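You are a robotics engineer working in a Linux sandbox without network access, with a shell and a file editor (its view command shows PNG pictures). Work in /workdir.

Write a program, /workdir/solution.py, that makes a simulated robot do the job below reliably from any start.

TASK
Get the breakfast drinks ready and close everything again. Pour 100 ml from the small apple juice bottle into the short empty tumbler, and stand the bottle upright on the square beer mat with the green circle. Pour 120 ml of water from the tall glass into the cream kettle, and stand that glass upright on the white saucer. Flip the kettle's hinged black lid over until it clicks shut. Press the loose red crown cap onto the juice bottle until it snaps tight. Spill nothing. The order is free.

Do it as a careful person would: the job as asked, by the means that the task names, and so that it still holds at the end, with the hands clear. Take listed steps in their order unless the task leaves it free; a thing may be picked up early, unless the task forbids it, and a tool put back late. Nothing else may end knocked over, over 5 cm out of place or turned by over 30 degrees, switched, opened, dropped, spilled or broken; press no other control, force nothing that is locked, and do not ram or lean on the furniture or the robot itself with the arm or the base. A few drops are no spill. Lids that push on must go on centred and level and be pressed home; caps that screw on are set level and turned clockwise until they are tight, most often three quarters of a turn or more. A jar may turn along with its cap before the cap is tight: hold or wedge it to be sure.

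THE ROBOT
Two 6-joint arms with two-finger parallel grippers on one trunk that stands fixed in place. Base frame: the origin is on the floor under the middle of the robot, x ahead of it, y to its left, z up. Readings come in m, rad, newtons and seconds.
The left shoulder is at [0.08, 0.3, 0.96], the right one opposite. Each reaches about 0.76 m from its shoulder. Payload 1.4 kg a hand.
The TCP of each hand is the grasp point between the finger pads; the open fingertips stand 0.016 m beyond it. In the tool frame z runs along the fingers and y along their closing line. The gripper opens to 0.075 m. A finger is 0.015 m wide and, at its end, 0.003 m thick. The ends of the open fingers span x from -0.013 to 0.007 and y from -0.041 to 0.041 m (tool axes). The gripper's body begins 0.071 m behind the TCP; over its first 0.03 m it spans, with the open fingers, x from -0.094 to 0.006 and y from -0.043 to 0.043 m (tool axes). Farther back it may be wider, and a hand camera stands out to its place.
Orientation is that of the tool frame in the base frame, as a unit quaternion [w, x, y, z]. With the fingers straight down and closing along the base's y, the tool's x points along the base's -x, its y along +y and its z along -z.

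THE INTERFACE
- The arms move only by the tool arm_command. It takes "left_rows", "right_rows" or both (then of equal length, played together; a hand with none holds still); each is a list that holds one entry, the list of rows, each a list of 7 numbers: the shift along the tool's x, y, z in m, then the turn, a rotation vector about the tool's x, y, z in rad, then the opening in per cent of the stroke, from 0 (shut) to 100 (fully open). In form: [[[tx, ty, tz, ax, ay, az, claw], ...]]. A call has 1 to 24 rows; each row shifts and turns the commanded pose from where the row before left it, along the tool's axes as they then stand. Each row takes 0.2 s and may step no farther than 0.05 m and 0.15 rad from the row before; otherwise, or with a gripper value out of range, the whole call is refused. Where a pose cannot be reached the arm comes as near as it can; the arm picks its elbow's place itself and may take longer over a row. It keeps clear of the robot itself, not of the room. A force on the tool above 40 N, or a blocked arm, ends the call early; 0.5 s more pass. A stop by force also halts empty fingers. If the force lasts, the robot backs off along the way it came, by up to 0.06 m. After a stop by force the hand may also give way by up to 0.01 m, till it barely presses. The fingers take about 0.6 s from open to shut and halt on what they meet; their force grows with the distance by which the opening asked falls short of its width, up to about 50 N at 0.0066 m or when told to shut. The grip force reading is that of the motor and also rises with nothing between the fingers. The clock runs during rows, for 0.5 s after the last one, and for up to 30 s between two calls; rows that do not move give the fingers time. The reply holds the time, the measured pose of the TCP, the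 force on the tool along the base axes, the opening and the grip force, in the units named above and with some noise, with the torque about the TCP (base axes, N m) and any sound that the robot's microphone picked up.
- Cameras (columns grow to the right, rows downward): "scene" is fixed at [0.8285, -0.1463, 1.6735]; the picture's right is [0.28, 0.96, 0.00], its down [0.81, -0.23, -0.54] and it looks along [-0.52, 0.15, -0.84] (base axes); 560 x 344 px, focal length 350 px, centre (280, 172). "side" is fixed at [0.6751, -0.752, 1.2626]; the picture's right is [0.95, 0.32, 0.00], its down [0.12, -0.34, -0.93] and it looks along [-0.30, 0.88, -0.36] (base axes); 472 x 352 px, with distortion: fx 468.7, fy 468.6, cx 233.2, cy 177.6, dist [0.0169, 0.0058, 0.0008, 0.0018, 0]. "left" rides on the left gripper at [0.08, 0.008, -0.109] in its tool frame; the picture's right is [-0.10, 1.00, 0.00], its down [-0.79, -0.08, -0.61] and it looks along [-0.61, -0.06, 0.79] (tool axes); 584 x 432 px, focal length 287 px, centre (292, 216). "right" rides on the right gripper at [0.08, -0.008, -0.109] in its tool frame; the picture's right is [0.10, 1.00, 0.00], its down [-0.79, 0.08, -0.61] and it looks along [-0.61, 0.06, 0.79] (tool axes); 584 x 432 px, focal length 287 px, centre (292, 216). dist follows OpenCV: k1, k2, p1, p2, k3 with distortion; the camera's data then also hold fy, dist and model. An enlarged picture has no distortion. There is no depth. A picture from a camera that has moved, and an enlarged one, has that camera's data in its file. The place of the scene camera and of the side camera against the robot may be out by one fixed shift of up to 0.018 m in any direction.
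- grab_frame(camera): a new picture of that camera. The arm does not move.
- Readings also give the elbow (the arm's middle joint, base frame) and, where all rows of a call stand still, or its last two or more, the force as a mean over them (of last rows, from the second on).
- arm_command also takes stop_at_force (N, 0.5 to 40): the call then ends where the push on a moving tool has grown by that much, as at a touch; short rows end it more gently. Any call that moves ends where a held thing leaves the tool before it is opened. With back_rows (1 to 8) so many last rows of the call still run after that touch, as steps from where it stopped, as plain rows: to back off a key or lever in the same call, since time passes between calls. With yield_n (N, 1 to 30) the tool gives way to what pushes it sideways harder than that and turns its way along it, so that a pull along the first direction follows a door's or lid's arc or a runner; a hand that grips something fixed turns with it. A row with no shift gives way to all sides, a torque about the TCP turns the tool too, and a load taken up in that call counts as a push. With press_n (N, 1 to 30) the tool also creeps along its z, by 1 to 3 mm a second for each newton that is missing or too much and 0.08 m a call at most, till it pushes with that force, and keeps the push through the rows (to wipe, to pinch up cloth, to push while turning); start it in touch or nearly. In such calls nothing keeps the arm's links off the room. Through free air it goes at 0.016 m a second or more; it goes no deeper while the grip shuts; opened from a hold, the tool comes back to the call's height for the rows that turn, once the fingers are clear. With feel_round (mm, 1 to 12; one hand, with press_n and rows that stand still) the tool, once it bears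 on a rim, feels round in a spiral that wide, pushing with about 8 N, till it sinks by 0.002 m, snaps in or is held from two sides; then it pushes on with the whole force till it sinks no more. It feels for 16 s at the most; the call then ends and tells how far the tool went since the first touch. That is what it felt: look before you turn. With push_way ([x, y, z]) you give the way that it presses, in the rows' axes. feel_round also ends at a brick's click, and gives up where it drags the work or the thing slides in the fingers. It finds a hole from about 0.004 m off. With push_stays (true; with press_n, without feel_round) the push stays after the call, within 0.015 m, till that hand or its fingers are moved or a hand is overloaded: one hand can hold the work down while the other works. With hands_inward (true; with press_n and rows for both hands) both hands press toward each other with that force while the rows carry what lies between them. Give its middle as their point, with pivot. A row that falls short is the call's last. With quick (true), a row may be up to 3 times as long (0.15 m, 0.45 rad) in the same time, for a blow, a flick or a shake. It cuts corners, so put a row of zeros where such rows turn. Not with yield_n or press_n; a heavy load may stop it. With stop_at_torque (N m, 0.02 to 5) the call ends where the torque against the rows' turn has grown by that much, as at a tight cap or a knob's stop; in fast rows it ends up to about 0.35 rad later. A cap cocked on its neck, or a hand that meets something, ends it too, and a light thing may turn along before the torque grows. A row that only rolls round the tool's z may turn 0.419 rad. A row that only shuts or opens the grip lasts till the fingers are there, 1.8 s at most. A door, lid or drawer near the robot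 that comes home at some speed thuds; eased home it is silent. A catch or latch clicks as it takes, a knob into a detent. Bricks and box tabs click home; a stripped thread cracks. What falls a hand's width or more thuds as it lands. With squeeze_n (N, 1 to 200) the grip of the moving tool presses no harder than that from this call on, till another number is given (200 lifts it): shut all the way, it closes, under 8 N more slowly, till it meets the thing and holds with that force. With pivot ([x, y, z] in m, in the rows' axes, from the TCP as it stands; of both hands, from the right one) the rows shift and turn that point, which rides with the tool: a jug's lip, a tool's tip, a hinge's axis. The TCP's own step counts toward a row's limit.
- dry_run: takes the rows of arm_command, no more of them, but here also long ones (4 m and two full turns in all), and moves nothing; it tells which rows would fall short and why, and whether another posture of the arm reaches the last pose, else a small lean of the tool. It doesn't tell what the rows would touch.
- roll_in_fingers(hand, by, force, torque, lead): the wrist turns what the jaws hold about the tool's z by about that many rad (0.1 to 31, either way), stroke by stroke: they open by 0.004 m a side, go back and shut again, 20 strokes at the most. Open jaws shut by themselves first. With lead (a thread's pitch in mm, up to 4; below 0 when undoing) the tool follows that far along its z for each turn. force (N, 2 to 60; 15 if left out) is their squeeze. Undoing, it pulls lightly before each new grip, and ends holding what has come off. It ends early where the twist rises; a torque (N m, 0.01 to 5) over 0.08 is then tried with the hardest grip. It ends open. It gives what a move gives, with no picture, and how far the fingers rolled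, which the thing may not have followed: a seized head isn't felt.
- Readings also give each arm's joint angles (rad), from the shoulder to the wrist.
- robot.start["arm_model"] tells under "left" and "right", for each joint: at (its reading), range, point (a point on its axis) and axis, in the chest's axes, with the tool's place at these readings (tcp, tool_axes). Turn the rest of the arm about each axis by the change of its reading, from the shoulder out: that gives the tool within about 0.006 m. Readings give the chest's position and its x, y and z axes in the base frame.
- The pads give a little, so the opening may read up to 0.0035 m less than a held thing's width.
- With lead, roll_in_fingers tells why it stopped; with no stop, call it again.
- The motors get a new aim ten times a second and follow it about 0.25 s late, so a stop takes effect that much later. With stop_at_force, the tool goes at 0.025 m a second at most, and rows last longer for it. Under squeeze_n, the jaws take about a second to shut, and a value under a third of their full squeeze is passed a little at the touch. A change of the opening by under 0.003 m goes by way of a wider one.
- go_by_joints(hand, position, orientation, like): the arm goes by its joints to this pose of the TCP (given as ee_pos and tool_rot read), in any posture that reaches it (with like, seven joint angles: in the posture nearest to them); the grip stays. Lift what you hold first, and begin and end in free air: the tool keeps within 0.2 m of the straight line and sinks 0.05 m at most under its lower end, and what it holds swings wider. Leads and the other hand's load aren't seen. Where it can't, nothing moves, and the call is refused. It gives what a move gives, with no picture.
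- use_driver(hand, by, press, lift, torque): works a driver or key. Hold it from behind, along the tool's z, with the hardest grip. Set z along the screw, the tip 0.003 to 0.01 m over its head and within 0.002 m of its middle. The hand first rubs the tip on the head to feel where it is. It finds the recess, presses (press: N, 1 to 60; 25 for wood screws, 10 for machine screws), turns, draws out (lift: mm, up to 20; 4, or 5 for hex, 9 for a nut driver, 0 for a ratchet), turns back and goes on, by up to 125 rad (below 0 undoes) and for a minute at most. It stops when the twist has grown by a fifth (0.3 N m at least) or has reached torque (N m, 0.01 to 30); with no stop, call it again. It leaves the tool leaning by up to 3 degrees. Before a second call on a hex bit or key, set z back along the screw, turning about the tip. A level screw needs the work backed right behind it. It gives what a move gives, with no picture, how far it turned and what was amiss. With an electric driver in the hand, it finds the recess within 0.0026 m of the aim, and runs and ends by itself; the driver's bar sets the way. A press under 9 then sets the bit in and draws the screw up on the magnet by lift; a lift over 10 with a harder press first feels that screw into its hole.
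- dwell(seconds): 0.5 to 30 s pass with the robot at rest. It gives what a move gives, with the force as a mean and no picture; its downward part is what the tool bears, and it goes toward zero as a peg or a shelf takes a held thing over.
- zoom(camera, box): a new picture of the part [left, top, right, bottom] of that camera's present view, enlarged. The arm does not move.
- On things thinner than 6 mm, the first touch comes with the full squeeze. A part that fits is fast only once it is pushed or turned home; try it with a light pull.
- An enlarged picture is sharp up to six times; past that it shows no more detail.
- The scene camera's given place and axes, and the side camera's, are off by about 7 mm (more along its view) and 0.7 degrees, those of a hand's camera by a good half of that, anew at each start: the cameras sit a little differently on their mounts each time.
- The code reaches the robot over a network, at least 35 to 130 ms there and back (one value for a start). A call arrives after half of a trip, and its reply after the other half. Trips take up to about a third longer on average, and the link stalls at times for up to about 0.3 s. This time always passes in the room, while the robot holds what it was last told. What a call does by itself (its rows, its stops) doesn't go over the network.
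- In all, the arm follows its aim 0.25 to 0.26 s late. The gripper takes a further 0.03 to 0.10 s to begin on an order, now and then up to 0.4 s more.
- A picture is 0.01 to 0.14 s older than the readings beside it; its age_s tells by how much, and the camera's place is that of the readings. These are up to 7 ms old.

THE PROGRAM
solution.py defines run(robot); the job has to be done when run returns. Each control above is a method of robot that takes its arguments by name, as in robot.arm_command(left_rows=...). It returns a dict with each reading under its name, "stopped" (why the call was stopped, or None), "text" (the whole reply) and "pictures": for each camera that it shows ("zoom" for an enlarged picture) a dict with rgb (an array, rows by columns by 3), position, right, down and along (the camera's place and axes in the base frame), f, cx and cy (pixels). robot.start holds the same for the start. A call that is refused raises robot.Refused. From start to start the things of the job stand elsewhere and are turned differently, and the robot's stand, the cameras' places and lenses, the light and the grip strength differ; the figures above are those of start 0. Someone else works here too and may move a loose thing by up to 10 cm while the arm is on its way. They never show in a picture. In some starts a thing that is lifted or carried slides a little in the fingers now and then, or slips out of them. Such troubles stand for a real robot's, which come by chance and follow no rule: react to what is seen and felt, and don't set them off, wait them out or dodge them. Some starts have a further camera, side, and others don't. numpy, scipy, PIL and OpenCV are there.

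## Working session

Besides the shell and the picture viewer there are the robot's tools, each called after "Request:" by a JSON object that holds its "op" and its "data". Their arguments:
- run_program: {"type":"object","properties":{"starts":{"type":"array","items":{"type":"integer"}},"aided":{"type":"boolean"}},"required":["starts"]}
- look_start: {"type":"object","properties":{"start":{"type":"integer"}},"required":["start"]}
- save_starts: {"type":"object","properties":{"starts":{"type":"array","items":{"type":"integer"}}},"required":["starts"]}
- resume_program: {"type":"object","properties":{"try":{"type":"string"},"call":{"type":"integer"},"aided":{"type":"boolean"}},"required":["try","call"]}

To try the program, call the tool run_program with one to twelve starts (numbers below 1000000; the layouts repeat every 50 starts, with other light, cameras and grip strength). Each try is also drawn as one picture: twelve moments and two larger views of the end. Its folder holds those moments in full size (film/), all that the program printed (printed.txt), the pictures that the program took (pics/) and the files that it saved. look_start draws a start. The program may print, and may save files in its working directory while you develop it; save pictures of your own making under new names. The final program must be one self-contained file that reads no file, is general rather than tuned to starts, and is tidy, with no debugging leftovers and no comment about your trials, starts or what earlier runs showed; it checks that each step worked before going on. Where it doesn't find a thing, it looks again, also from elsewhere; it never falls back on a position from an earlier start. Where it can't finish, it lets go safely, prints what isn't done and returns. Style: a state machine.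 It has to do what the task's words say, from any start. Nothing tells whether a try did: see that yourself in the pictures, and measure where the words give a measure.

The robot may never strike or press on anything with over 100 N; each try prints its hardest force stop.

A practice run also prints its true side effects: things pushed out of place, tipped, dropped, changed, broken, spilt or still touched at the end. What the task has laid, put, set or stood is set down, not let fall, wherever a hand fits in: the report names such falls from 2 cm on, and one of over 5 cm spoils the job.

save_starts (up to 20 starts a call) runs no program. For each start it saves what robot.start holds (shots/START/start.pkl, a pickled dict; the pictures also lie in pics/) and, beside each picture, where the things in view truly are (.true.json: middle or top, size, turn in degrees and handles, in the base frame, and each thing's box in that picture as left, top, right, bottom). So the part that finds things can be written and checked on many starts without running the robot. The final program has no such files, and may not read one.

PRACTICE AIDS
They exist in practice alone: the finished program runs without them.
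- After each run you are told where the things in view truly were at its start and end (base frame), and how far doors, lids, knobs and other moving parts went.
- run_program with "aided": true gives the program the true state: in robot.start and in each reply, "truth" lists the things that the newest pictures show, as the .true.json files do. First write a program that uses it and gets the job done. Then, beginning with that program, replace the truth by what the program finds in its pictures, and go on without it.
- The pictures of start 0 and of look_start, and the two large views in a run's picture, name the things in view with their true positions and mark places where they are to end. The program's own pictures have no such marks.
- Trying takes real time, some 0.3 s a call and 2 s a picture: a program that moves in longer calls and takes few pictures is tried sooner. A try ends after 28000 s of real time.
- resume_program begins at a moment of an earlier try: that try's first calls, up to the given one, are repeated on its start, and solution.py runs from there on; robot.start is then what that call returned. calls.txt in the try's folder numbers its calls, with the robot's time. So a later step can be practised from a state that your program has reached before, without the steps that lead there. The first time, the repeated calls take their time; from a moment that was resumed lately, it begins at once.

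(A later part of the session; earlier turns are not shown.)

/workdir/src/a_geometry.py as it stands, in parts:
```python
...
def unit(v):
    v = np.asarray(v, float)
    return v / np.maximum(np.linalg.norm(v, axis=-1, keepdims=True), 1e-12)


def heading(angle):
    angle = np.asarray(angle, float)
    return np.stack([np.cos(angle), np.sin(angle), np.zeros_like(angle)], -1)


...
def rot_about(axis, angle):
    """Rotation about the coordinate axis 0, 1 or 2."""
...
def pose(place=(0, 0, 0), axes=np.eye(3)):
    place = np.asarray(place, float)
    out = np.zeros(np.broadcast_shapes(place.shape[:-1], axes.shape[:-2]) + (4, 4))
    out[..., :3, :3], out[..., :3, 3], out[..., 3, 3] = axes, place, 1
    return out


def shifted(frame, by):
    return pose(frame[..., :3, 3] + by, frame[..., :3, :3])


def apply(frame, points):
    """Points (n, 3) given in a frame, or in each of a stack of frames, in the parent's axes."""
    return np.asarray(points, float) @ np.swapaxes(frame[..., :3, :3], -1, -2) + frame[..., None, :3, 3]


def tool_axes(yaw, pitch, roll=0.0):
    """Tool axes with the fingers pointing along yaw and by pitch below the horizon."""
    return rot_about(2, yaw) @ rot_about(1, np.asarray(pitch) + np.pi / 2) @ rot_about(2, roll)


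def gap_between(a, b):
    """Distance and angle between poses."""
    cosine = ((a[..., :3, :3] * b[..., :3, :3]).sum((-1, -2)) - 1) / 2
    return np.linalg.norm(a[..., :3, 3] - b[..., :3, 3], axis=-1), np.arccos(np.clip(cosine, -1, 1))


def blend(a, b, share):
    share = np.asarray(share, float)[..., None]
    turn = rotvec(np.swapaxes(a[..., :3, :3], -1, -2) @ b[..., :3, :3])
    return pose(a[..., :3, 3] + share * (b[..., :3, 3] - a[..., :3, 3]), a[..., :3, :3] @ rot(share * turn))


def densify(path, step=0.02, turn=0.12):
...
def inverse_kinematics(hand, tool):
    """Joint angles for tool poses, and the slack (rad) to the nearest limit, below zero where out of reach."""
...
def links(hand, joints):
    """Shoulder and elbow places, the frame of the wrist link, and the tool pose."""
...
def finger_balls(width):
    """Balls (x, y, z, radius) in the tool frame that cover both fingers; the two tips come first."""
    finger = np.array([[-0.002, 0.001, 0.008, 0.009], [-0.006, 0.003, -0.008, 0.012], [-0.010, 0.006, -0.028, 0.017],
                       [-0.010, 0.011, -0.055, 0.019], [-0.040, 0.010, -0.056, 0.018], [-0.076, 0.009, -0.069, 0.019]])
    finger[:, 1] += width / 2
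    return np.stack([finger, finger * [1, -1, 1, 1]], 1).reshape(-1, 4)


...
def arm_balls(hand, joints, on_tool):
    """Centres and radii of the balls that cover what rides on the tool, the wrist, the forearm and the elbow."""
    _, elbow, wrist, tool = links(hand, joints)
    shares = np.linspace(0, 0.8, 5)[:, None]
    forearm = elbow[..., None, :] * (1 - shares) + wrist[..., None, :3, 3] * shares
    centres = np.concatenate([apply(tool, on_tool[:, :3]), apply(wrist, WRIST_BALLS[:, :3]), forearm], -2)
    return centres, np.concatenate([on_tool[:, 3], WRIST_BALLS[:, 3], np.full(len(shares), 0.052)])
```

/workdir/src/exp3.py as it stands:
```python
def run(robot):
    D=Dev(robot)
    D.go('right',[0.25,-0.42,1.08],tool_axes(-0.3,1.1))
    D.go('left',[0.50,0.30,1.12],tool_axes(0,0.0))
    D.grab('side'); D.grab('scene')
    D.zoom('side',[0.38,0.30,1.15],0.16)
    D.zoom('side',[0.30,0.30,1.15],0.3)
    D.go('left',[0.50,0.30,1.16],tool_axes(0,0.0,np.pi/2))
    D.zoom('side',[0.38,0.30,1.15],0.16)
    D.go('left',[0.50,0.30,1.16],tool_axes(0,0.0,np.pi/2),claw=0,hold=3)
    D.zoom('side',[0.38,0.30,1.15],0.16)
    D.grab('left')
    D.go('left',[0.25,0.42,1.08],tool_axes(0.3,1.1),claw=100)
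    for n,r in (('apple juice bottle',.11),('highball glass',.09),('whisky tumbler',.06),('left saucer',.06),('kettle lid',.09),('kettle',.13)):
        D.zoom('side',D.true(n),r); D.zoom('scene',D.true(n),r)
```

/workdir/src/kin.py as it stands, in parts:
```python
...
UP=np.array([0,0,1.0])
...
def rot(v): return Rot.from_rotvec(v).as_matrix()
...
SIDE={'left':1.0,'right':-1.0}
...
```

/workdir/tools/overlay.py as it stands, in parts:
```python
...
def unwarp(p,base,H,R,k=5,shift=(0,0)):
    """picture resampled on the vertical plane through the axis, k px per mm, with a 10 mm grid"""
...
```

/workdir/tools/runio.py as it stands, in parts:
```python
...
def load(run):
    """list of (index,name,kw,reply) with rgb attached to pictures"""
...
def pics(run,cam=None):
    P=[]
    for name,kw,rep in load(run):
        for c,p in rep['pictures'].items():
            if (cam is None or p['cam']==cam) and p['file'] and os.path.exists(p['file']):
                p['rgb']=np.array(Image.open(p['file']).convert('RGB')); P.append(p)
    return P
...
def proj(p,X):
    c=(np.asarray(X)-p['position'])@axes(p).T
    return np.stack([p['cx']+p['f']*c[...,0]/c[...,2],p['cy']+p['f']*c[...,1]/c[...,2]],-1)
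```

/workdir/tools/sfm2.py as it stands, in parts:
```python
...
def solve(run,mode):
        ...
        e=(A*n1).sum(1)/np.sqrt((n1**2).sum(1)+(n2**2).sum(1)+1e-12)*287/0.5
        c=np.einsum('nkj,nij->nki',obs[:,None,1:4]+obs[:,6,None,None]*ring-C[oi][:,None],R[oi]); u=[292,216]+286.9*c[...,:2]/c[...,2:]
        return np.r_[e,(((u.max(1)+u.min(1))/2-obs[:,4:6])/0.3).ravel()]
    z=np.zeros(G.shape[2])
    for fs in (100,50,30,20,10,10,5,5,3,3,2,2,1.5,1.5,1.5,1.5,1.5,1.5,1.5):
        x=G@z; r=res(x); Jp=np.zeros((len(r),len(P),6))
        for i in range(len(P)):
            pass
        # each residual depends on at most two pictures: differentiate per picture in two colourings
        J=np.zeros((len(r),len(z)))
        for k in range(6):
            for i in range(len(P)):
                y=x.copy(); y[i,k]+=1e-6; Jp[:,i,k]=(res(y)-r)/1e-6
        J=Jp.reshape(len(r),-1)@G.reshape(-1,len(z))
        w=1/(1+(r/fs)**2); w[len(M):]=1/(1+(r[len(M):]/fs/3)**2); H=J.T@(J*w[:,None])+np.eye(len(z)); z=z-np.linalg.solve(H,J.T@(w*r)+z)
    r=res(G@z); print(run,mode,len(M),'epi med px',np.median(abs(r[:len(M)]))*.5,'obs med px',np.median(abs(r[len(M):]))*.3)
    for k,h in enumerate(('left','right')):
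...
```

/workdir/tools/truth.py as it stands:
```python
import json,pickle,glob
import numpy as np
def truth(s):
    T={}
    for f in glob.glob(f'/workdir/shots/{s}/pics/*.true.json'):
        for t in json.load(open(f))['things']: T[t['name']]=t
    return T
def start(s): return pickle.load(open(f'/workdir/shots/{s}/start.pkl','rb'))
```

View /workdir/view/a.png

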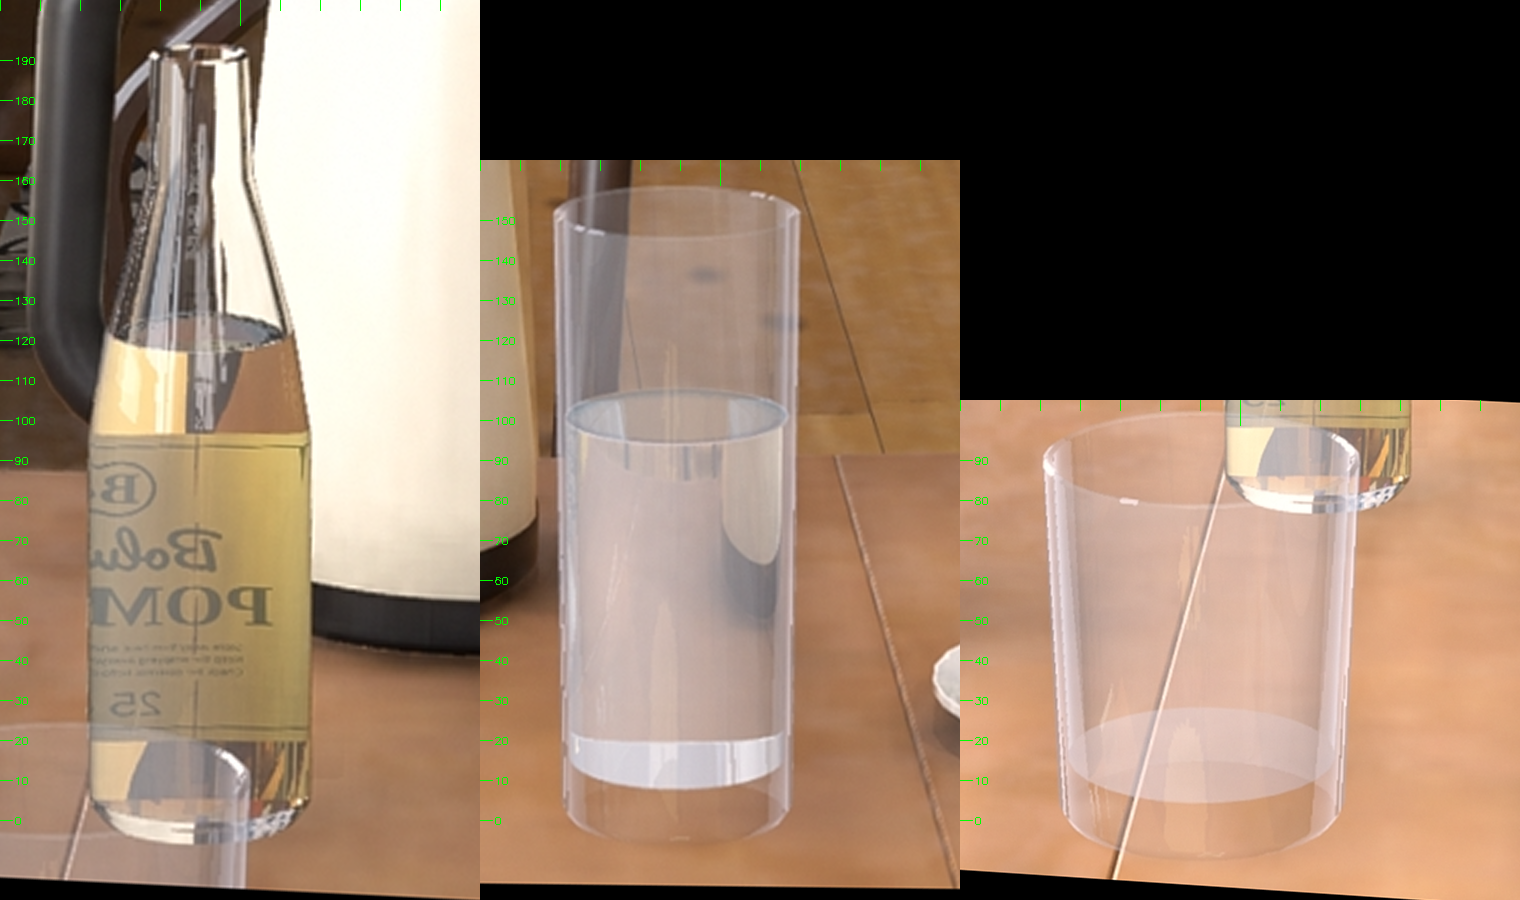

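```bash
cd /workdir; python3 - <<'E'
import sys; sys.path[:0]=['tools','src']
from overlay import *
from truth import *
def ortho(p,z,x0,x1,y0,y1,k=1.0):
    xs=np.arange(x1,x0,-0.001/k); ys=np.arange(y1,y0,-0.001/k)
    X=np.stack([*np.meshgrid(xs,ys,indexing='ij'),np.full((len(xs),len(ys)),z)],-1)
    uv=(proj(p,X)-0.5).astype(np.float32); im=cv2.remap(p['rgb'],uv[...,0],uv[...,1],cv2.INTER_CUBIC)
    for x in np.arange(np.ceil(x0*10),x1*10)/10:
        r=int((x1-x)*1000*k); cv2.line(im,(0,r),(10,r),(0,255,0)); cv2.putText(im,'%.1f'%x,(12,r+4),0,0.35,(0,255,0))
    for y in np.arange(np.ceil(y0*10),y1*10)/10:
        r=int((y1-y)*1000*k); cv2.line(im,(r,0),(r,10),(0,255,0)); cv2.putText(im,'%.1f'%y,(r-8,22),0,0.35,(0,255,0))
    return im
a=ortho(start(3)['pictures']['scene'],0.853,-0.15,0.25,-0.55,0.55,0.6)
b=ortho(start(3)['pictures']['scene'],0.746,0.15,1.1,-0.55,0.55,0.6)
L=load('006_start11'); T={t['name']:t for t in L[0][2]['truth']}
P=[p for p in pics('006_start11','side') if p['zoom']]
k=T['kettle']; y=np.radians(k['yaw']); ax=np.array([k['centre'][0]-0.0315*np.cos(y),k['centre'][1]-0.0315*np.sin(y),0.746])
c=unwarp(P[9],ax,210,160,2.2); d=unwarp(P[8],ax+[0,0,0.18],140,160,2.2)
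A=np.vstack([b,a]); B=np.vstack([d,c]); H=max(len(A),len(B))
Image.fromarray(np.hstack([np.pad(A,((0,H-len(A)),(0,0),(0,0))),np.pad(B,((0,H-len(B)),(0,0),(0,0)))])).save('view/a.png')
print(T['kettle lid'],ax)
E
```

```text
{'name': 'kettle lid', 'centre': [0.621, -0.181, 1.002], 'handles': [[0.642, -0.186, 1.022]], 'moves': 'turns', 'axis': [0.2, 0.98, 0.0], 'pivot': [0.629, -0.183, 0.945], 'now': 81.8, 'shut_open': [0.0, 82.0]} [ 0.56907874 -0.17098952  0.746     ]
```

View /workdir/view/a.png

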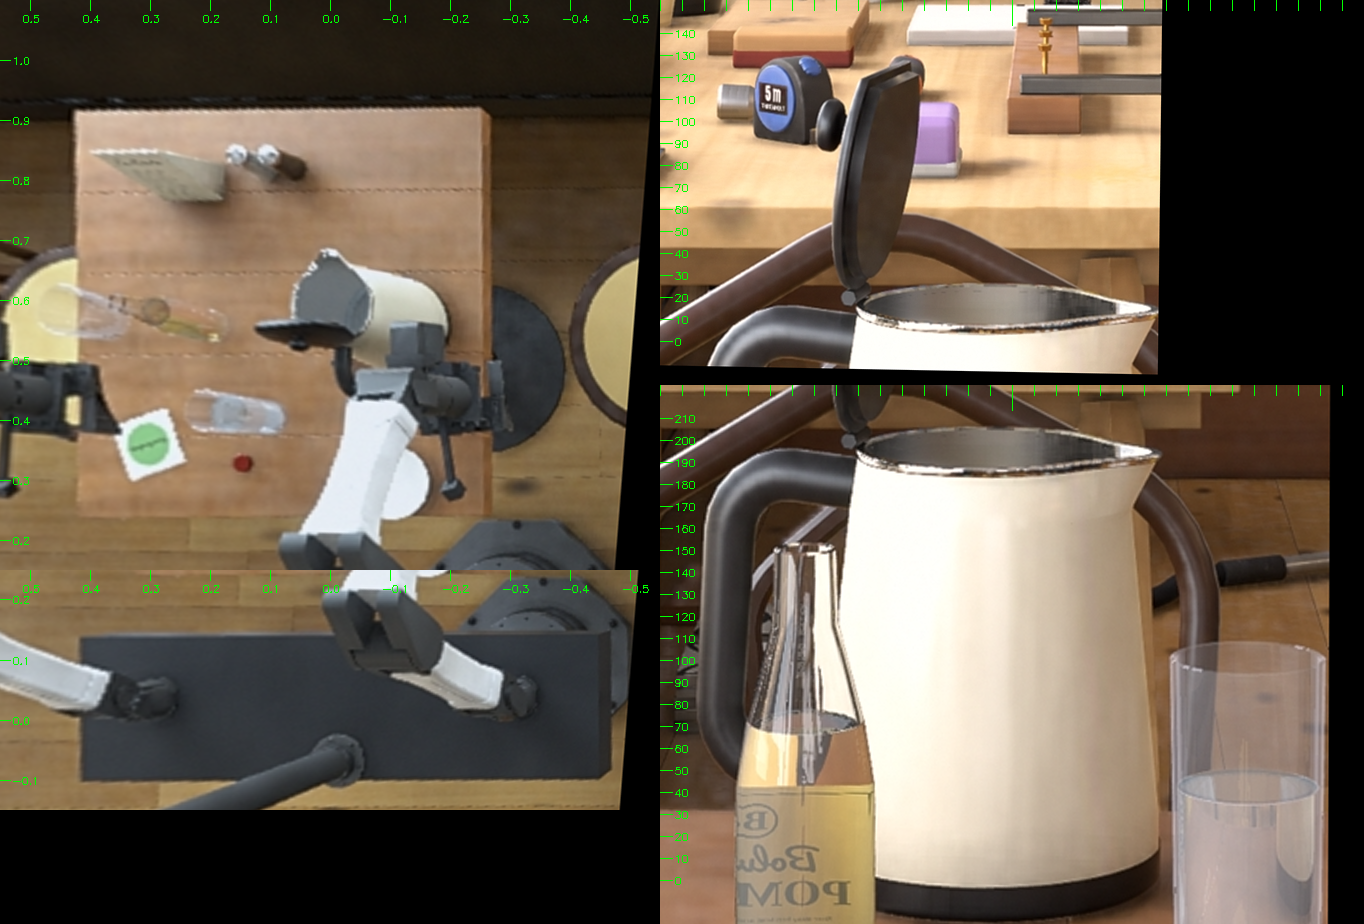

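```bash
cd /workdir; cat > src/b_things.py <<'E'


# ---------------------------------------------------------------------------------------------------------------
# The things on the table. Profiles are rows of (height, radius); a thing's place is the middle of its foot.
# ---------------------------------------------------------------------------------------------------------------

class Vessel:
    """A body of revolution that holds liquid."""

    def __init__(self, outer, inner):
        self.outer, self.inner = np.array(outer), np.array(inner)
        self.height, self.mouth = self.outer[-1]
        self.radius = self.outer[:, 1].max()
        self.levels = np.linspace(self.inner[0, 0], self.height, 300)
        self.bores = np.interp(self.levels, *self.inner.T)
        self.slice_ml = 1e6 * (self.levels[1] - self.levels[0])

    def outer_radius(self, height):
        return np.interp(height, *self.outer.T)

    def bore(self, height):
        return np.interp(height, *self.inner.T)

    def volume(self, level):
        """Millilitres in the upright vessel when filled to this height above its foot."""
        areas = np.pi * self.bores ** 2
        return np.interp(level, self.levels, (np.cumsum(areas) - areas / 2 - areas[0] / 2) * self.slice_ml)

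    def level_of(self, volume):
        return np.interp(volume, self.volume(self.levels), self.levels)

    def tilt_keeping(self, volume):
        """The tilt at which just this many millilitres stay inside."""
        tilts = rad(np.linspace(110, 5, 211))[:, None]
        cut = np.clip((self.bores[-1] - (self.height - self.levels) / np.tan(tilts)) / self.bores, -1, 1)
        kept = (self.bores ** 2 * (np.arccos(cut) - cut * np.sqrt(1 - cut ** 2))).sum(1) * self.slice_ml
        return float(np.interp(volume, kept, tilts[:, 0]))

    def balls(self):
        """Balls (x, y, z, radius) that cover the vessel: along its axis and round its foot and mouth."""
        heights = np.linspace(0.028, self.height - self.mouth, 6)
        core = np.column_stack([0 * heights, 0 * heights, heights, self.outer_radius(heights)])
        ring = heading(np.arange(8) * np.pi / 4)
        edges = [np.column_stack([ring * (r - 0.006) + UP * h, np.full(8, 0.007)])
                 for h, r in ((0.006, self.outer[1, 1]), (self.height - 0.006, self.mouth))]
        return np.vstack([core] + edges)


VESSELS = {
    "bottle": Vessel([(0, 0.025), (0.004, 0.0278), (0.097, 0.0278), (0.12, 0.0235), (0.14, 0.0178), (0.158, 0.013),
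                      (0.19, 0.0125)],
                     [(0.006, 0.0252), (0.097, 0.0252), (0.12, 0.021), (0.14, 0.0152), (0.158, 0.0104), (0.19, 0.0098)]),
    "glass": Vessel([(0, 0.0275), (0.002, 0.0286), (0.15, 0.0304)], [(0.0135, 0.0265), (0.15, 0.0282)]),
    "tumbler": Vessel([(0, 0.0337), (0.002, 0.0349), (0.088, 0.0392)], [(0.015, 0.033), (0.088, 0.0367)]),
    "kettle": Vessel([(0, 0.076), (0.016, 0.078), (0.196, 0.06)], [(0.02, 0.075), (0.196, 0.057)]),
}
MAT_SIDE, MAT_HEIGHT, MAT_CIRCLE = 0.095, 0.003, 0.036
SAUCER_RADIUS, SAUCER_HEIGHT, SAUCER_FLOOR = 0.06, 0.014, 0.005
CAP_RADIUS, CAP_HEIGHT = 0.0148, 0.008
LID_OPEN, LID_RADIUS, LID_MIDDLE, LID_THICKNESS = rad(82), 0.056, 0.0575, 0.012
LID_HINGE = np.array([0.0615, 0.0, 0.199])
LID_KNOB = np.array([-0.0745, 0.0, 0.02])
SWITCH = 0.111 * heading(rad(-60)) + 0.022 * UP


def lid_frame(kettle, angle):
    """Frame at the hinge, z out of the lid's top, the lid along -x. The kettle's own x points to its handle."""
    return kettle @ pose(LID_HINGE, rot_about(1, angle))


def posts_of(name, frame, lid_angle):
    """Upright rounded cylinders (x, y, radius, bottom, top, padding) that cover a thing."""
    x, y, z = frame[:3, 3]
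    if name == "bottle":
        steps = [(0.028, 0.11), (0.025, 0.128), (0.021, 0.145), (0.016, 0.194)]
    elif name == "kettle":
        steps = [(0.078, 0.06), (0.073, 0.12), (0.067, 0.16), (0.063, 0.196)]
    elif name in VESSELS:
        steps = [(VESSELS[name].radius, VESSELS[name].height)]
    else:
        steps = {"saucer": [(SAUCER_RADIUS, SAUCER_HEIGHT)], "cap": [(CAP_RADIUS, CAP_HEIGHT)], "mat": []}[name]
    posts = [[x, y, radius, z, z + top, 0] for radius, top in steps]
    if name == "kettle":
        parts = apply(frame, [[0.125, 0, 0], [0.1, 0, 0], [0.078, 0, 0], [-0.06, 0, 0], SWITCH])
        spans = [(0.014, 0.04, 0.19), (0.014, 0.03, 0.197), (0.014, 0.03, 0.197), (0.019, 0.16, 0.196), (0.022, 0, 0.035)]
        posts += [[p[0], p[1], radius, z + low, z + top, 0] for p, (radius, low, top) in zip(parts, spans)]
        if lid_angle is not None:
            posts += lid_posts(frame, lid_angle)
    return posts


def lid_posts(kettle, angle):
    ring = np.vstack([0.046 * heading(np.arange(14) * np.pi / 7), 0.022 * heading(np.arange(6) * np.pi / 3)])
    points = apply(lid_frame(kettle, angle), np.vstack([ring - [LID_MIDDLE, 0, 0], LID_KNOB]))
    return [[x, y, 0, z, z, 0.011] for x, y, z in points]
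E
cat > src/c_planning.py <<'E'


# ---------------------------------------------------------------------------------------------------------------
# Planning: every choice of a pose or a path is the one with the most room to things, robot and joint limits.
# ---------------------------------------------------------------------------------------------------------------

AMPLE = 0.035
GRIP_DEPTH = 0.005
APPROACH = 0.085
LIFT = 0.04
NO_BALLS = np.zeros((0, 4))
ROBOT_POSTS = [[-0.05, 0, 0.035, 0, 2, 0], [0.06, 0.3, 0.05, 0, 0.99, 0], [0.06, -0.3, 0.05, 0, 0.99, 0]]
CLUTTER_HEIGHT = 0.15


def hand_balls(width=STROKE):
    return np.vstack([finger_balls(width), HAND_BALLS])


def balls_in_hand(name, grip):
    """The balls of a vessel in the tool frame; grip is the vessel's pose in that frame."""
    balls = VESSELS[name].balls()
    return np.column_stack([apply(grip, balls[:, :3]), balls[:, 3]])


def post_distance(centres, radii, posts):
    posts = np.asarray(posts, np.float32)
    centres = centres.astype(np.float32)[..., None, :]
    out = np.hypot(centres[..., 0] - posts[:, 0], centres[..., 1] - posts[:, 1]) - posts[:, 2]
    over = np.maximum(posts[:, 3] - centres[..., 2], centres[..., 2] - posts[:, 4])
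    distance = np.hypot(np.maximum(out, 0), np.maximum(over, 0)) + np.minimum(np.maximum(out, over), 0) - posts[:, 5]
    return (distance.min(-1) - radii).min(-1)


class Space:
    """What one arm has to keep clear of. The table beyond the things of the job counts as cluttered."""

    def __init__(self, hand, things, lid_angle, other_joints, without=()):
        self.hand = hand
        self.posts = list(ROBOT_POSTS)
        for name, frame in things.items():
            if name not in without:
                self.posts += posts_of(name, frame, lid_angle)
        other = "left" if hand == "right" else "right"
        centres, radii = arm_balls(other, other_joints, np.array([[0, 0, -0.03, 0.06], [-0.04, 0, -0.1, 0.07],
                                                                  [0.07, 0, -0.12, 0.04]]))
        self.posts += [[x, y, 0, z, z, r + 0.02] for (x, y, z), r in zip(centres, radii)]
        self.far = max(frame[0, 3] for frame in things.values()) + 0.07

    def room(self, tools, balls, load=NO_BALLS, resting=False, reaching_down=0):
        """Least distance for each tool pose. A resting load and the first few balls may touch the table."""
        flat = tools.reshape(-1, 4, 4)
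        joints, slack = inverse_kinematics(self.hand, flat)
        room = np.minimum(slack * 0.2, 0.1)
        on_tool = np.vstack([balls, load])
        reachable = np.flatnonzero(slack > 0)
        for part in np.array_split(reachable, len(reachable) // 400 + 1):
            centres, radii = arm_balls(self.hand, joints[part], on_tool)
            x, y, z = np.moveaxis(centres, -1, 0)
            floor = z - TABLE_Z
            floor[:, :reaching_down] = 1
            if resting:
                floor[:, len(balls):len(on_tool)] = 1
            crossbar = np.hypot(np.maximum(x - 0.15, 0), np.maximum(z - 0.865, 0))
            clutter = np.maximum(np.minimum(self.far - x, 0.65 - np.abs(y)), z - TABLE_Z - CLUTTER_HEIGHT)
            fixed = (np.minimum.reduce([floor + 0.008, crossbar, clutter + 0.01]) - radii).min(-1)
            shoulder, elbow, _, _ = links(self.hand, joints[part])
            along = unit(elbow - shoulder)[:, None]
            offset = centres[:, :len(on_tool)] - shoulder[:, None]
            offset -= along * np.clip((offset * along).sum(-1, keepdims=True), 0, UPPER_ARM)
            own = (np.linalg.norm(offset, axis=-1) - on_tool[:, 3]).min(-1) - 0.045
            room[part] = np.minimum.reduce([room[part], fixed, own, post_distance(centres, radii, self.posts)])
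        return room.reshape(tools.shape[:-2])

    def route(self, start, goal, balls, load=NO_BALLS, level=False):
        """Corner poses of a short, free path, or None. A level path turns the tool about the vertical only."""
        rng = np.random.default_rng(0)
        ends = self.room(np.array([start, goal]), balls, load)

        def shortfall(path):
            poses = densify(path, 0.015, 0.1)
            wanted = np.full(len(poses), 0.03)
            for end, room in zip((start, goal), ends):
                distance, angle = gap_between(poses, end)
                wanted = np.minimum(wanted, room - 0.003 + 0.15 * (distance + 0.1 * angle))
            joints, _ = inverse_kinematics(self.hand, poses)
            if np.abs(np.diff(joints, axis=0)).max(initial=0) > 0.6:
                return 1.0
            return (wanted - self.room(poses, balls, load)).max()

        def raised(frame, height):
            return shifted(frame, UP * max(0, height - frame[2, 3]))

        heights = max(start[2, 3], goal[2, 3]) + np.array([0, 0.04, 0.08, 0.13, 0.19])
        paths = [[start, goal]] + [[start, raised(start, h), raised(goal, h), goal] for h in heights]
        middles = blend(start, goal, rng.uniform(0.1, 0.9, 600))
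        turns = rng.normal(0, 0.45, (600, 3)) * (UP if level else 1)
        middles = pose(middles[:, :3, 3] + rng.normal([-0.03, 0, 0.06], [0.1, 0.1, 0.07], (600, 3)),
                       rot(turns) @ middles[:, :3, :3])
        for middle in middles[self.room(middles, balls, load) > 0.03][:70]:
            lifts = rng.integers(0, 2, 2)
            paths.append([start] + [raised(start, middle[2, 3])] * lifts[0] + [middle]
                         + [raised(goal, middle[2, 3])] * lifts[1] + [goal])
        paths.sort(key=lambda path: np.dot([1, 0.1], np.sum(gap_between(np.array(path[:-1]), np.array(path[1:])), 1)))
        best, least = None, 0.018
        for path in paths:
            lack = shortfall(path)
            if lack <= 0:
                return path
            if lack < least:
                best, least = path, lack
        return best


def side_grip(pitch, height):
    """A vessel's pose in the tool frame when it is gripped from the side at this height."""
    axes = tool_axes(0, pitch)
    return np.linalg.inv(pose(UP * height + GRIP_DEPTH * axes[:, 2], axes))


def backed_off(tools, distance):
    """Tool poses moved back along the level direction of the fingers."""
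    return shifted(tools, -np.asarray(distance)[..., None] * unit(tools[..., :3, 2] * [1, 1, 0]))


def standing_tools(place, grip, yaws):
    """Tool poses that hold a vessel upright at a place."""
    return pose(place, rot_about(2, yaws)) @ np.linalg.inv(grip)


def plan_stand(space, name, place, grip):
    """The best tool pose to take up or set down a vessel, coming or leaving from the side; also its merit."""
    yaws = rad(np.arange(-130, 131, 5.0))
    tools = standing_tools(place, grip, yaws)
    level = backed_off(tools[:, None], np.linspace(0, APPROACH, 4))
    upward = shifted(tools[:, None], np.array([0, LIFT / 2, LIFT])[:, None] * UP)
    width = 2 * VESSELS[name].radius
    room = np.minimum(space.room(level, hand_balls()).min(1),
                      space.room(upward, hand_balls(width), balls_in_hand(name, grip), resting=True).min(1))
    room = np.minimum(room, post_distance(apply(tools, HAND_BALLS[:, :3]), HAND_BALLS[:, 3],
                                          posts_of(name, pose(place), None)) + 0.015)
    merit = np.minimum(room, AMPLE) - 0.004 * np.abs(inverse_kinematics(space.hand, tools)[0][:, 4])
    return tools[merit.argmax()], merit.max()


class Pour:
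    """Poses of a vessel that tilts toward a receiver, with its lip over the receiver once it can flow."""

    def __init__(self, name, receiver, first_tilt, way, turn, gap):
        self.vessel, self.receiver, self.first_tilt = VESSELS[name], VESSELS[receiver], first_tilt
        self.way, self.turn, self.gap = (np.asarray(value, float) for value in (way, turn, gap))

    def vessel_pose(self, receiver_place, tilt):
        toward = heading(self.way)

        def axes_at(angle):
            return rot(np.cross(UP, toward) * np.asarray(angle)[..., None]) @ rot_about(2, self.way + self.turn)

        flowing = np.maximum(tilt, self.first_tilt)
        lip = self.vessel.mouth * heading(-self.turn) + self.vessel.height * UP
        over = self.receiver.height + self.gap + 0.03 * np.maximum(1 / np.tan(flowing), 0)
        foot = receiver_place - 0.008 * toward + over[..., None] * UP - (axes_at(flowing) @ lip[..., None])[..., 0]
        rise = 0.03 * np.clip(1 - tilt / self.first_tilt, 0, 1)
        return pose(foot + np.asarray(rise)[..., None] * UP, axes_at(tilt))


def plan_pour(space, name, receiver, place, grip, tilt_range):
    """The best way to pour from a held vessel into the receiver at a place; also its merit."""
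    first, last = tilt_range
    way, turn, gap = (grid.reshape(-1, 1) for grid in np.meshgrid(
        rad(np.arange(-180, 180, 15.0)), rad([-120, -105, -90, -75, -60, 60, 75, 90, 105, 120]), [0.02, 0.035, 0.05]))
    tilts = np.array([0, first / 3, 2 * first / 3, first, (first + last) / 2, last])
    tools = Pour(name, receiver, first, way, turn, gap).vessel_pose(place, tilts) @ np.linalg.inv(grip)
    joints, slack = inverse_kinematics(space.hand, tools)
    good = np.flatnonzero((slack.min(1) > 0.03) & (np.abs(np.diff(joints, axis=1)).max((1, 2)) < 1.3))
    if not len(good):
        return None, -1.0
    room = space.room(tools[good], hand_balls(2 * VESSELS[name].radius), balls_in_hand(name, grip)).min(1)
    merit = (np.minimum(room + 0.005, AMPLE) - 0.45 * (gap[good, 0] - 0.02)
             - 0.006 * np.abs(np.abs(turn[good, 0]) - np.pi / 2) - 0.003 * np.abs(joints[good, -1, 4]))
    best = good[merit.argmax()]
    return Pour(name, receiver, first, way[best, 0], turn[best, 0], gap[best, 0]), merit.max()
E
cat > tools/plantest.py <<'E'
import sys,time; sys.path[:0]=['/workdir/tools']
from truth import *
for f in ('a_geometry','b_things','c_planning'): exec(open(f'/workdir/src/{f}.py').read())
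NAMES={'bottle':'apple juice bottle','tumbler':'whisky tumbler','mat':'beer mat','cap':'crown cap','glass':'highball glass','kettle':'kettle','saucer':'left saucer'}
def things_of(T):
    out={}
    for n,m in NAMES.items():
        t=T[m]; p=np.array([*t['centre'][:2],TABLE_Z]); y=rad(t['yaw'])
        if n=='kettle': p-=0.0315*heading(y)
        out[n]=pose(p,rot_about(2,y))
    return out
PARK={h:inverse_kinematics(h,pose([0.2,0.45*s,1.05],tool_axes(0.7*s,1.1)))[0] for h,s in SIDE.items()}
if __name__=='__main__':
  for n,v in VESSELS.items(): print(n,v.volume(v.height))
  b=VESSELS['bottle'];v=b.volume(0.121); print(v,[np.degrees(b.tilt_keeping(v-x)).round(1) for x in (0,25,50,75,100,125)])
  b=VESSELS['glass'];v=b.volume(0.0995); print(v,[np.degrees(b.tilt_keeping(v-x)).round(1) for x in (0,30,60,90,120,150)])
  print(PARK)
  for s in range(35):
    W=things_of(truth(s)); t=time.time(); line=f'{s:2d}'
    for name,rec,goal,hand,tr,grips in (('bottle','tumbler','mat','left',rad([60,92]),[(p,0.08) for p in (15,22,29)]),
        ('glass','kettle','saucer','right',rad([52,84]),[(p,h) for p in (20,32,44) for h in (0.075,0.1)]),
        ('glass','kettle','saucer','left',rad([52,84]),[(p,h) for p in (20,32,44) for h in (0.075,0.1)])):
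        other=PARK['left' if hand=='right' else 'right']; res=[]
        for p,h in grips:
            g=side_grip(rad(p),h)
            a=plan_stand(Space(hand,W,LID_OPEN,other,[name]),name,W[name][:3,3],g)[1]
            c=plan_stand(Space(hand,W,LID_OPEN,other,[name,goal]),name,W[goal][:3,3]+0.004*UP,g)[1]
            P,b=plan_pour(Space(hand,W,LID_OPEN,other,[name]),name,rec,W[rec][:3,3],g,tr)
            res.append((min(a,b,c),a,b,c,p,h,P))
        m,a,b,c,p,h,P=max(res,key=lambda r:r[0])
        line+=f' | {name[0]}{hand[0]} {a*1e3:3.0f} {b*1e3:3.0f} {c*1e3:3.0f} p{p} h{h*1e3:3.0f} '+(f'w{np.degrees(P.way):4.0f} t{np.degrees(P.turn):4.0f} g{P.gap*1e3:.0f}' if P else '')
    print(line,round(time.time()-t,1))
E
python3 tools/plantest.py
```

```text
bottle 260.6033331241511
glass 320.8758199751564
tumbler 278.7956926514633
kettle 2423.4500396953626
221.57612706824708 [np.float64(76.8), np.float64(79.7), np.float64(81.7), np.float64(83.6), np.float64(85.5), np.float64(87.3)]
197.5036172315775 [np.float64(61.2), np.float64(66.3), np.float64(70.0), np.float64(73.4), np.float64(76.8), np.float64(80.5)]
{'left': array([ 0.84545629, -0.47164484,  1.92163372,  1.22508562, -0.06579345,
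        0.12981951]), 'right': array([-0.84545629, -0.47164484,  1.92163372,  1.22508562,  0.06579345,
       -0.12981951])}
 0 | bl  10   9  -5 p29 h 80 w-120 t  60 g50 | gr  21 -18  23 p20 h 75 w-120 t  90 g20 | gl  23 -19  25 p20 h 75 w-120 t  90 g20 1.1
 1 | bl  25  15  23 p22 h 80 w -90 t  60 g50 | gr  28   8  25 p32 h100 w 105 t -75 g35 | gl  21   5  26 p20 h 75 w  45 t -90 g50 1.1
 2 | bl  26  17  22 p22 h 80 w 105 t -60 g50 | gr  23   6  26 p20 h 75 w 120 t -90 g50 | gl  20 -11  24 p20 h 75 w  45 t -75 g20 0.9
 3 | bl  26  16  23 p22 h 80 w -75 t  60 g50 | gr  22 -18  23 p20 h 75 w 120 t -90 g20 | gl  21 -13  26 p20 h 75 w-135 t  90 g20 1.2
 4 | bl  15  11  17 p15 h 80 w -75 t  75 g50 | gr  21  -8  24 p20 h 75 w -75 t  90 g35 | gl  21   5  27 p20 h 75 w-120 t  90 g50 0.8
 5 | bl  -1   8  13 p29 h 80 w -90 t  60 g50 | gr  22  -2  23 p20 h 75 w 120 t -90 g35 | gl  23 -1000  26 p20 h 75  0.9
 6 | bl  16  18  17 p15 h 80 w  90 t -60 g50 | gr  22   5  24 p20 h 75 w 120 t -90 g50 | gl  22 -22  27 p20 h 75 w  30 t -90 g20 0.9
 7 | bl  16  11  16 p15 h 80 w -90 t  75 g50 | gr  22 -18  23 p20 h 75 w 120 t -90 g20 | gl  22 -20  27 p20 h 75 w-105 t  90 g20 0.7
 8 | bl  26  16  24 p22 h 80 w -90 t  60 g50 | gr  32   9  30 p20 h100 w 120 t -75 g35 | gl  22 -17  27 p20 h 75 w  45 t -90 g20 0.8
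 9 | bl  -0  17  17 p15 h 80 w  75 t -60 g50 | gr  32  12  30 p20 h100 w -45 t  75 g50 | gl  21 -1000  27 p20 h 75  0.6
10 | bl  26  17  22 p22 h 80 w-105 t  60 g50 | gr  30  12  29 p20 h100 w -45 t  75 g50 | gl  29  11  32 p20 h100 w  45 t -75 g50 0.9
11 | bl  24  16  23 p22 h 80 w -90 t  60 g50 | gr  30  13  30 p20 h100 w -60 t  75 g50 | gl  32   8  30 p20 h100 w  30 t -75 g35 1.0
12 | bl  14   9  -8 p29 h 80 w 105 t -60 g50 | gr  27  13  29 p20 h100 w -60 t  75 g50 | gl  19 -1000  26 p20 h 75  0.8
13 | bl  15  16   9 p22 h 80 w -90 t  60 g50 | gr  31  13  31 p20 h100 w -60 t  75 g50 | gl  30  13  32 p20 h100 w  45 t -75 g50 0.9
14 | bl  26  17  23 p22 h 80 w-105 t  60 g50 | gr  24  12  28 p20 h100 w  75 t -75 g50 | gl  22   5  27 p20 h 75 w  45 t -90 g50 1.2
15 | bl  25  16  23 p22 h 80 w -90 t  60 g50 | gr   4  13  29 p20 h100 w -60 t  75 g50 | gl  18 -1000  27 p20 h 75  0.8
16 | bl  26  17  22 p22 h 80 w 105 t -60 g50 | gr  20 -15  24 p20 h 75 w 135 t -90 g20 | gl  31 -20  29 p20 h100 w-120 t  90 g20 0.9
17 | bl   9   8  23 p22 h 80 w  75 t -60 g35 | gr  31  13  29 p20 h100 w -60 t  75 g50 | gl  32   8  32 p20 h100 w  30 t -75 g35 0.9
18 | bl  26  16  24 p22 h 80 w  75 t -60 g50 | gr  22 -20  23 p20 h 75 w -75 t  75 g20 | gl  22 -23  27 p20 h 75 w-105 t  90 g20 0.6
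19 | bl  14   9   3 p29 h 80 w  90 t -60 g50 | gr   9   2   6 p44 h 75 w -90 t  90 g50 | gl  31  13  31 p20 h100 w  30 t -75 g50 1.1
20 | bl  24  17  16 p22 h 80 w-105 t  60 g50 | gr  21 -10  24 p20 h 75 w -75 t  90 g20 | gl  18  -0  25 p20 h 75 w-105 t  90 g50 0.9
21 | bl -12  17  17 p15 h 80 w -75 t  60 g50 | gr  19  12  29 p20 h100 w -45 t  75 g50 | gl  19  13  29 p20 h100 w  45 t -75 g50 1.1
22 | bl  11  16  23 p22 h 80 w -90 t  60 g50 | gr  23  12  29 p20 h100 w -45 t  75 g50 | gl  32  10  32 p20 h100 w  45 t -90 g50 1.2
23 | bl  -6   9  11 p29 h 80 w-120 t  60 g50 | gr  21 -18  23 p20 h 75 w 105 t -90 g20 | gl  21 -1000  27 p20 h 75  0.9
24 | bl -12   9   7 p29 h 80 w-105 t  60 g50 | gr  28   8  15 p32 h100 w 120 t -75 g35 | gl  20   2  26 p20 h 75 w  45 t -75 g50 1.2
25 | bl  -2   9   3 p29 h 80 w-120 t  60 g50 | gr  31  13  29 p20 h100 w -60 t  75 g50 | gl  30  11  32 p20 h100 w  30 t -75 g50 1.6
26 | bl  25  16  23 p22 h 80 w -90 t  60 g50 | gr  -2 -14  15 p20 h 75 w 135 t -90 g20 | gl  22 -1000  26 p20 h 75  1.3
27 | bl  21  16  22 p22 h 80 w -90 t  60 g50 | gr  18  -2  23 p20 h 75 w 135 t -90 g50 | gl  12 -20  27 p20 h 75 w  45 t -90 g20 1.3
28 | bl  26  16  23 p22 h 80 w -90 t  60 g50 | gr  26  14  29 p20 h100 w -75 t  75 g50 | gl  21  10  32 p20 h100 w  30 t -90 g50 1.1
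29 | bl  15  17  23 p22 h 80 w 105 t -60 g50 | gr  20 -13   6 p20 h 75 w 135 t -90 g20 | gl  23 -19  27 p20 h 75 w-120 t  90 g20 0.9
30 | bl  23  16  22 p22 h 80 w  90 t -60 g50 | gr  32  13  29 p20 h100 w -60 t  75 g50 | gl  32  13  32 p20 h100 w  30 t -75 g50 1.3
31 | bl  24  16  24 p22 h 80 w -75 t  60 g50 | gr   6 -11  27 p20 h 75 w 150 t -90 g20 | gl  22 -14  25 p20 h 75 w-135 t  90 g20 1.2
32 | bl   8  18  16 p15 h 80 w-105 t  60 g50 | gr  22  -3  24 p20 h 75 w -75 t  60 g50 | gl  23  -5  27 p20 h 75 w-120 t  90 g35 1.0
33 | bl  26  16  23 p22 h 80 w -90 t  60 g50 | gr  22   5  23 p20 h 75 w -75 t  90 g50 | gl  22 -1000  27 p20 h 75  0.9
34 | bl   1   9  11 p29 h 80 w-105 t  60 g50 | gr  22 -18  22 p20 h 75 w -90 t  90 g20 | gl  21 -22  27 p20 h 75 w -90 t  90 g20 0.9
```

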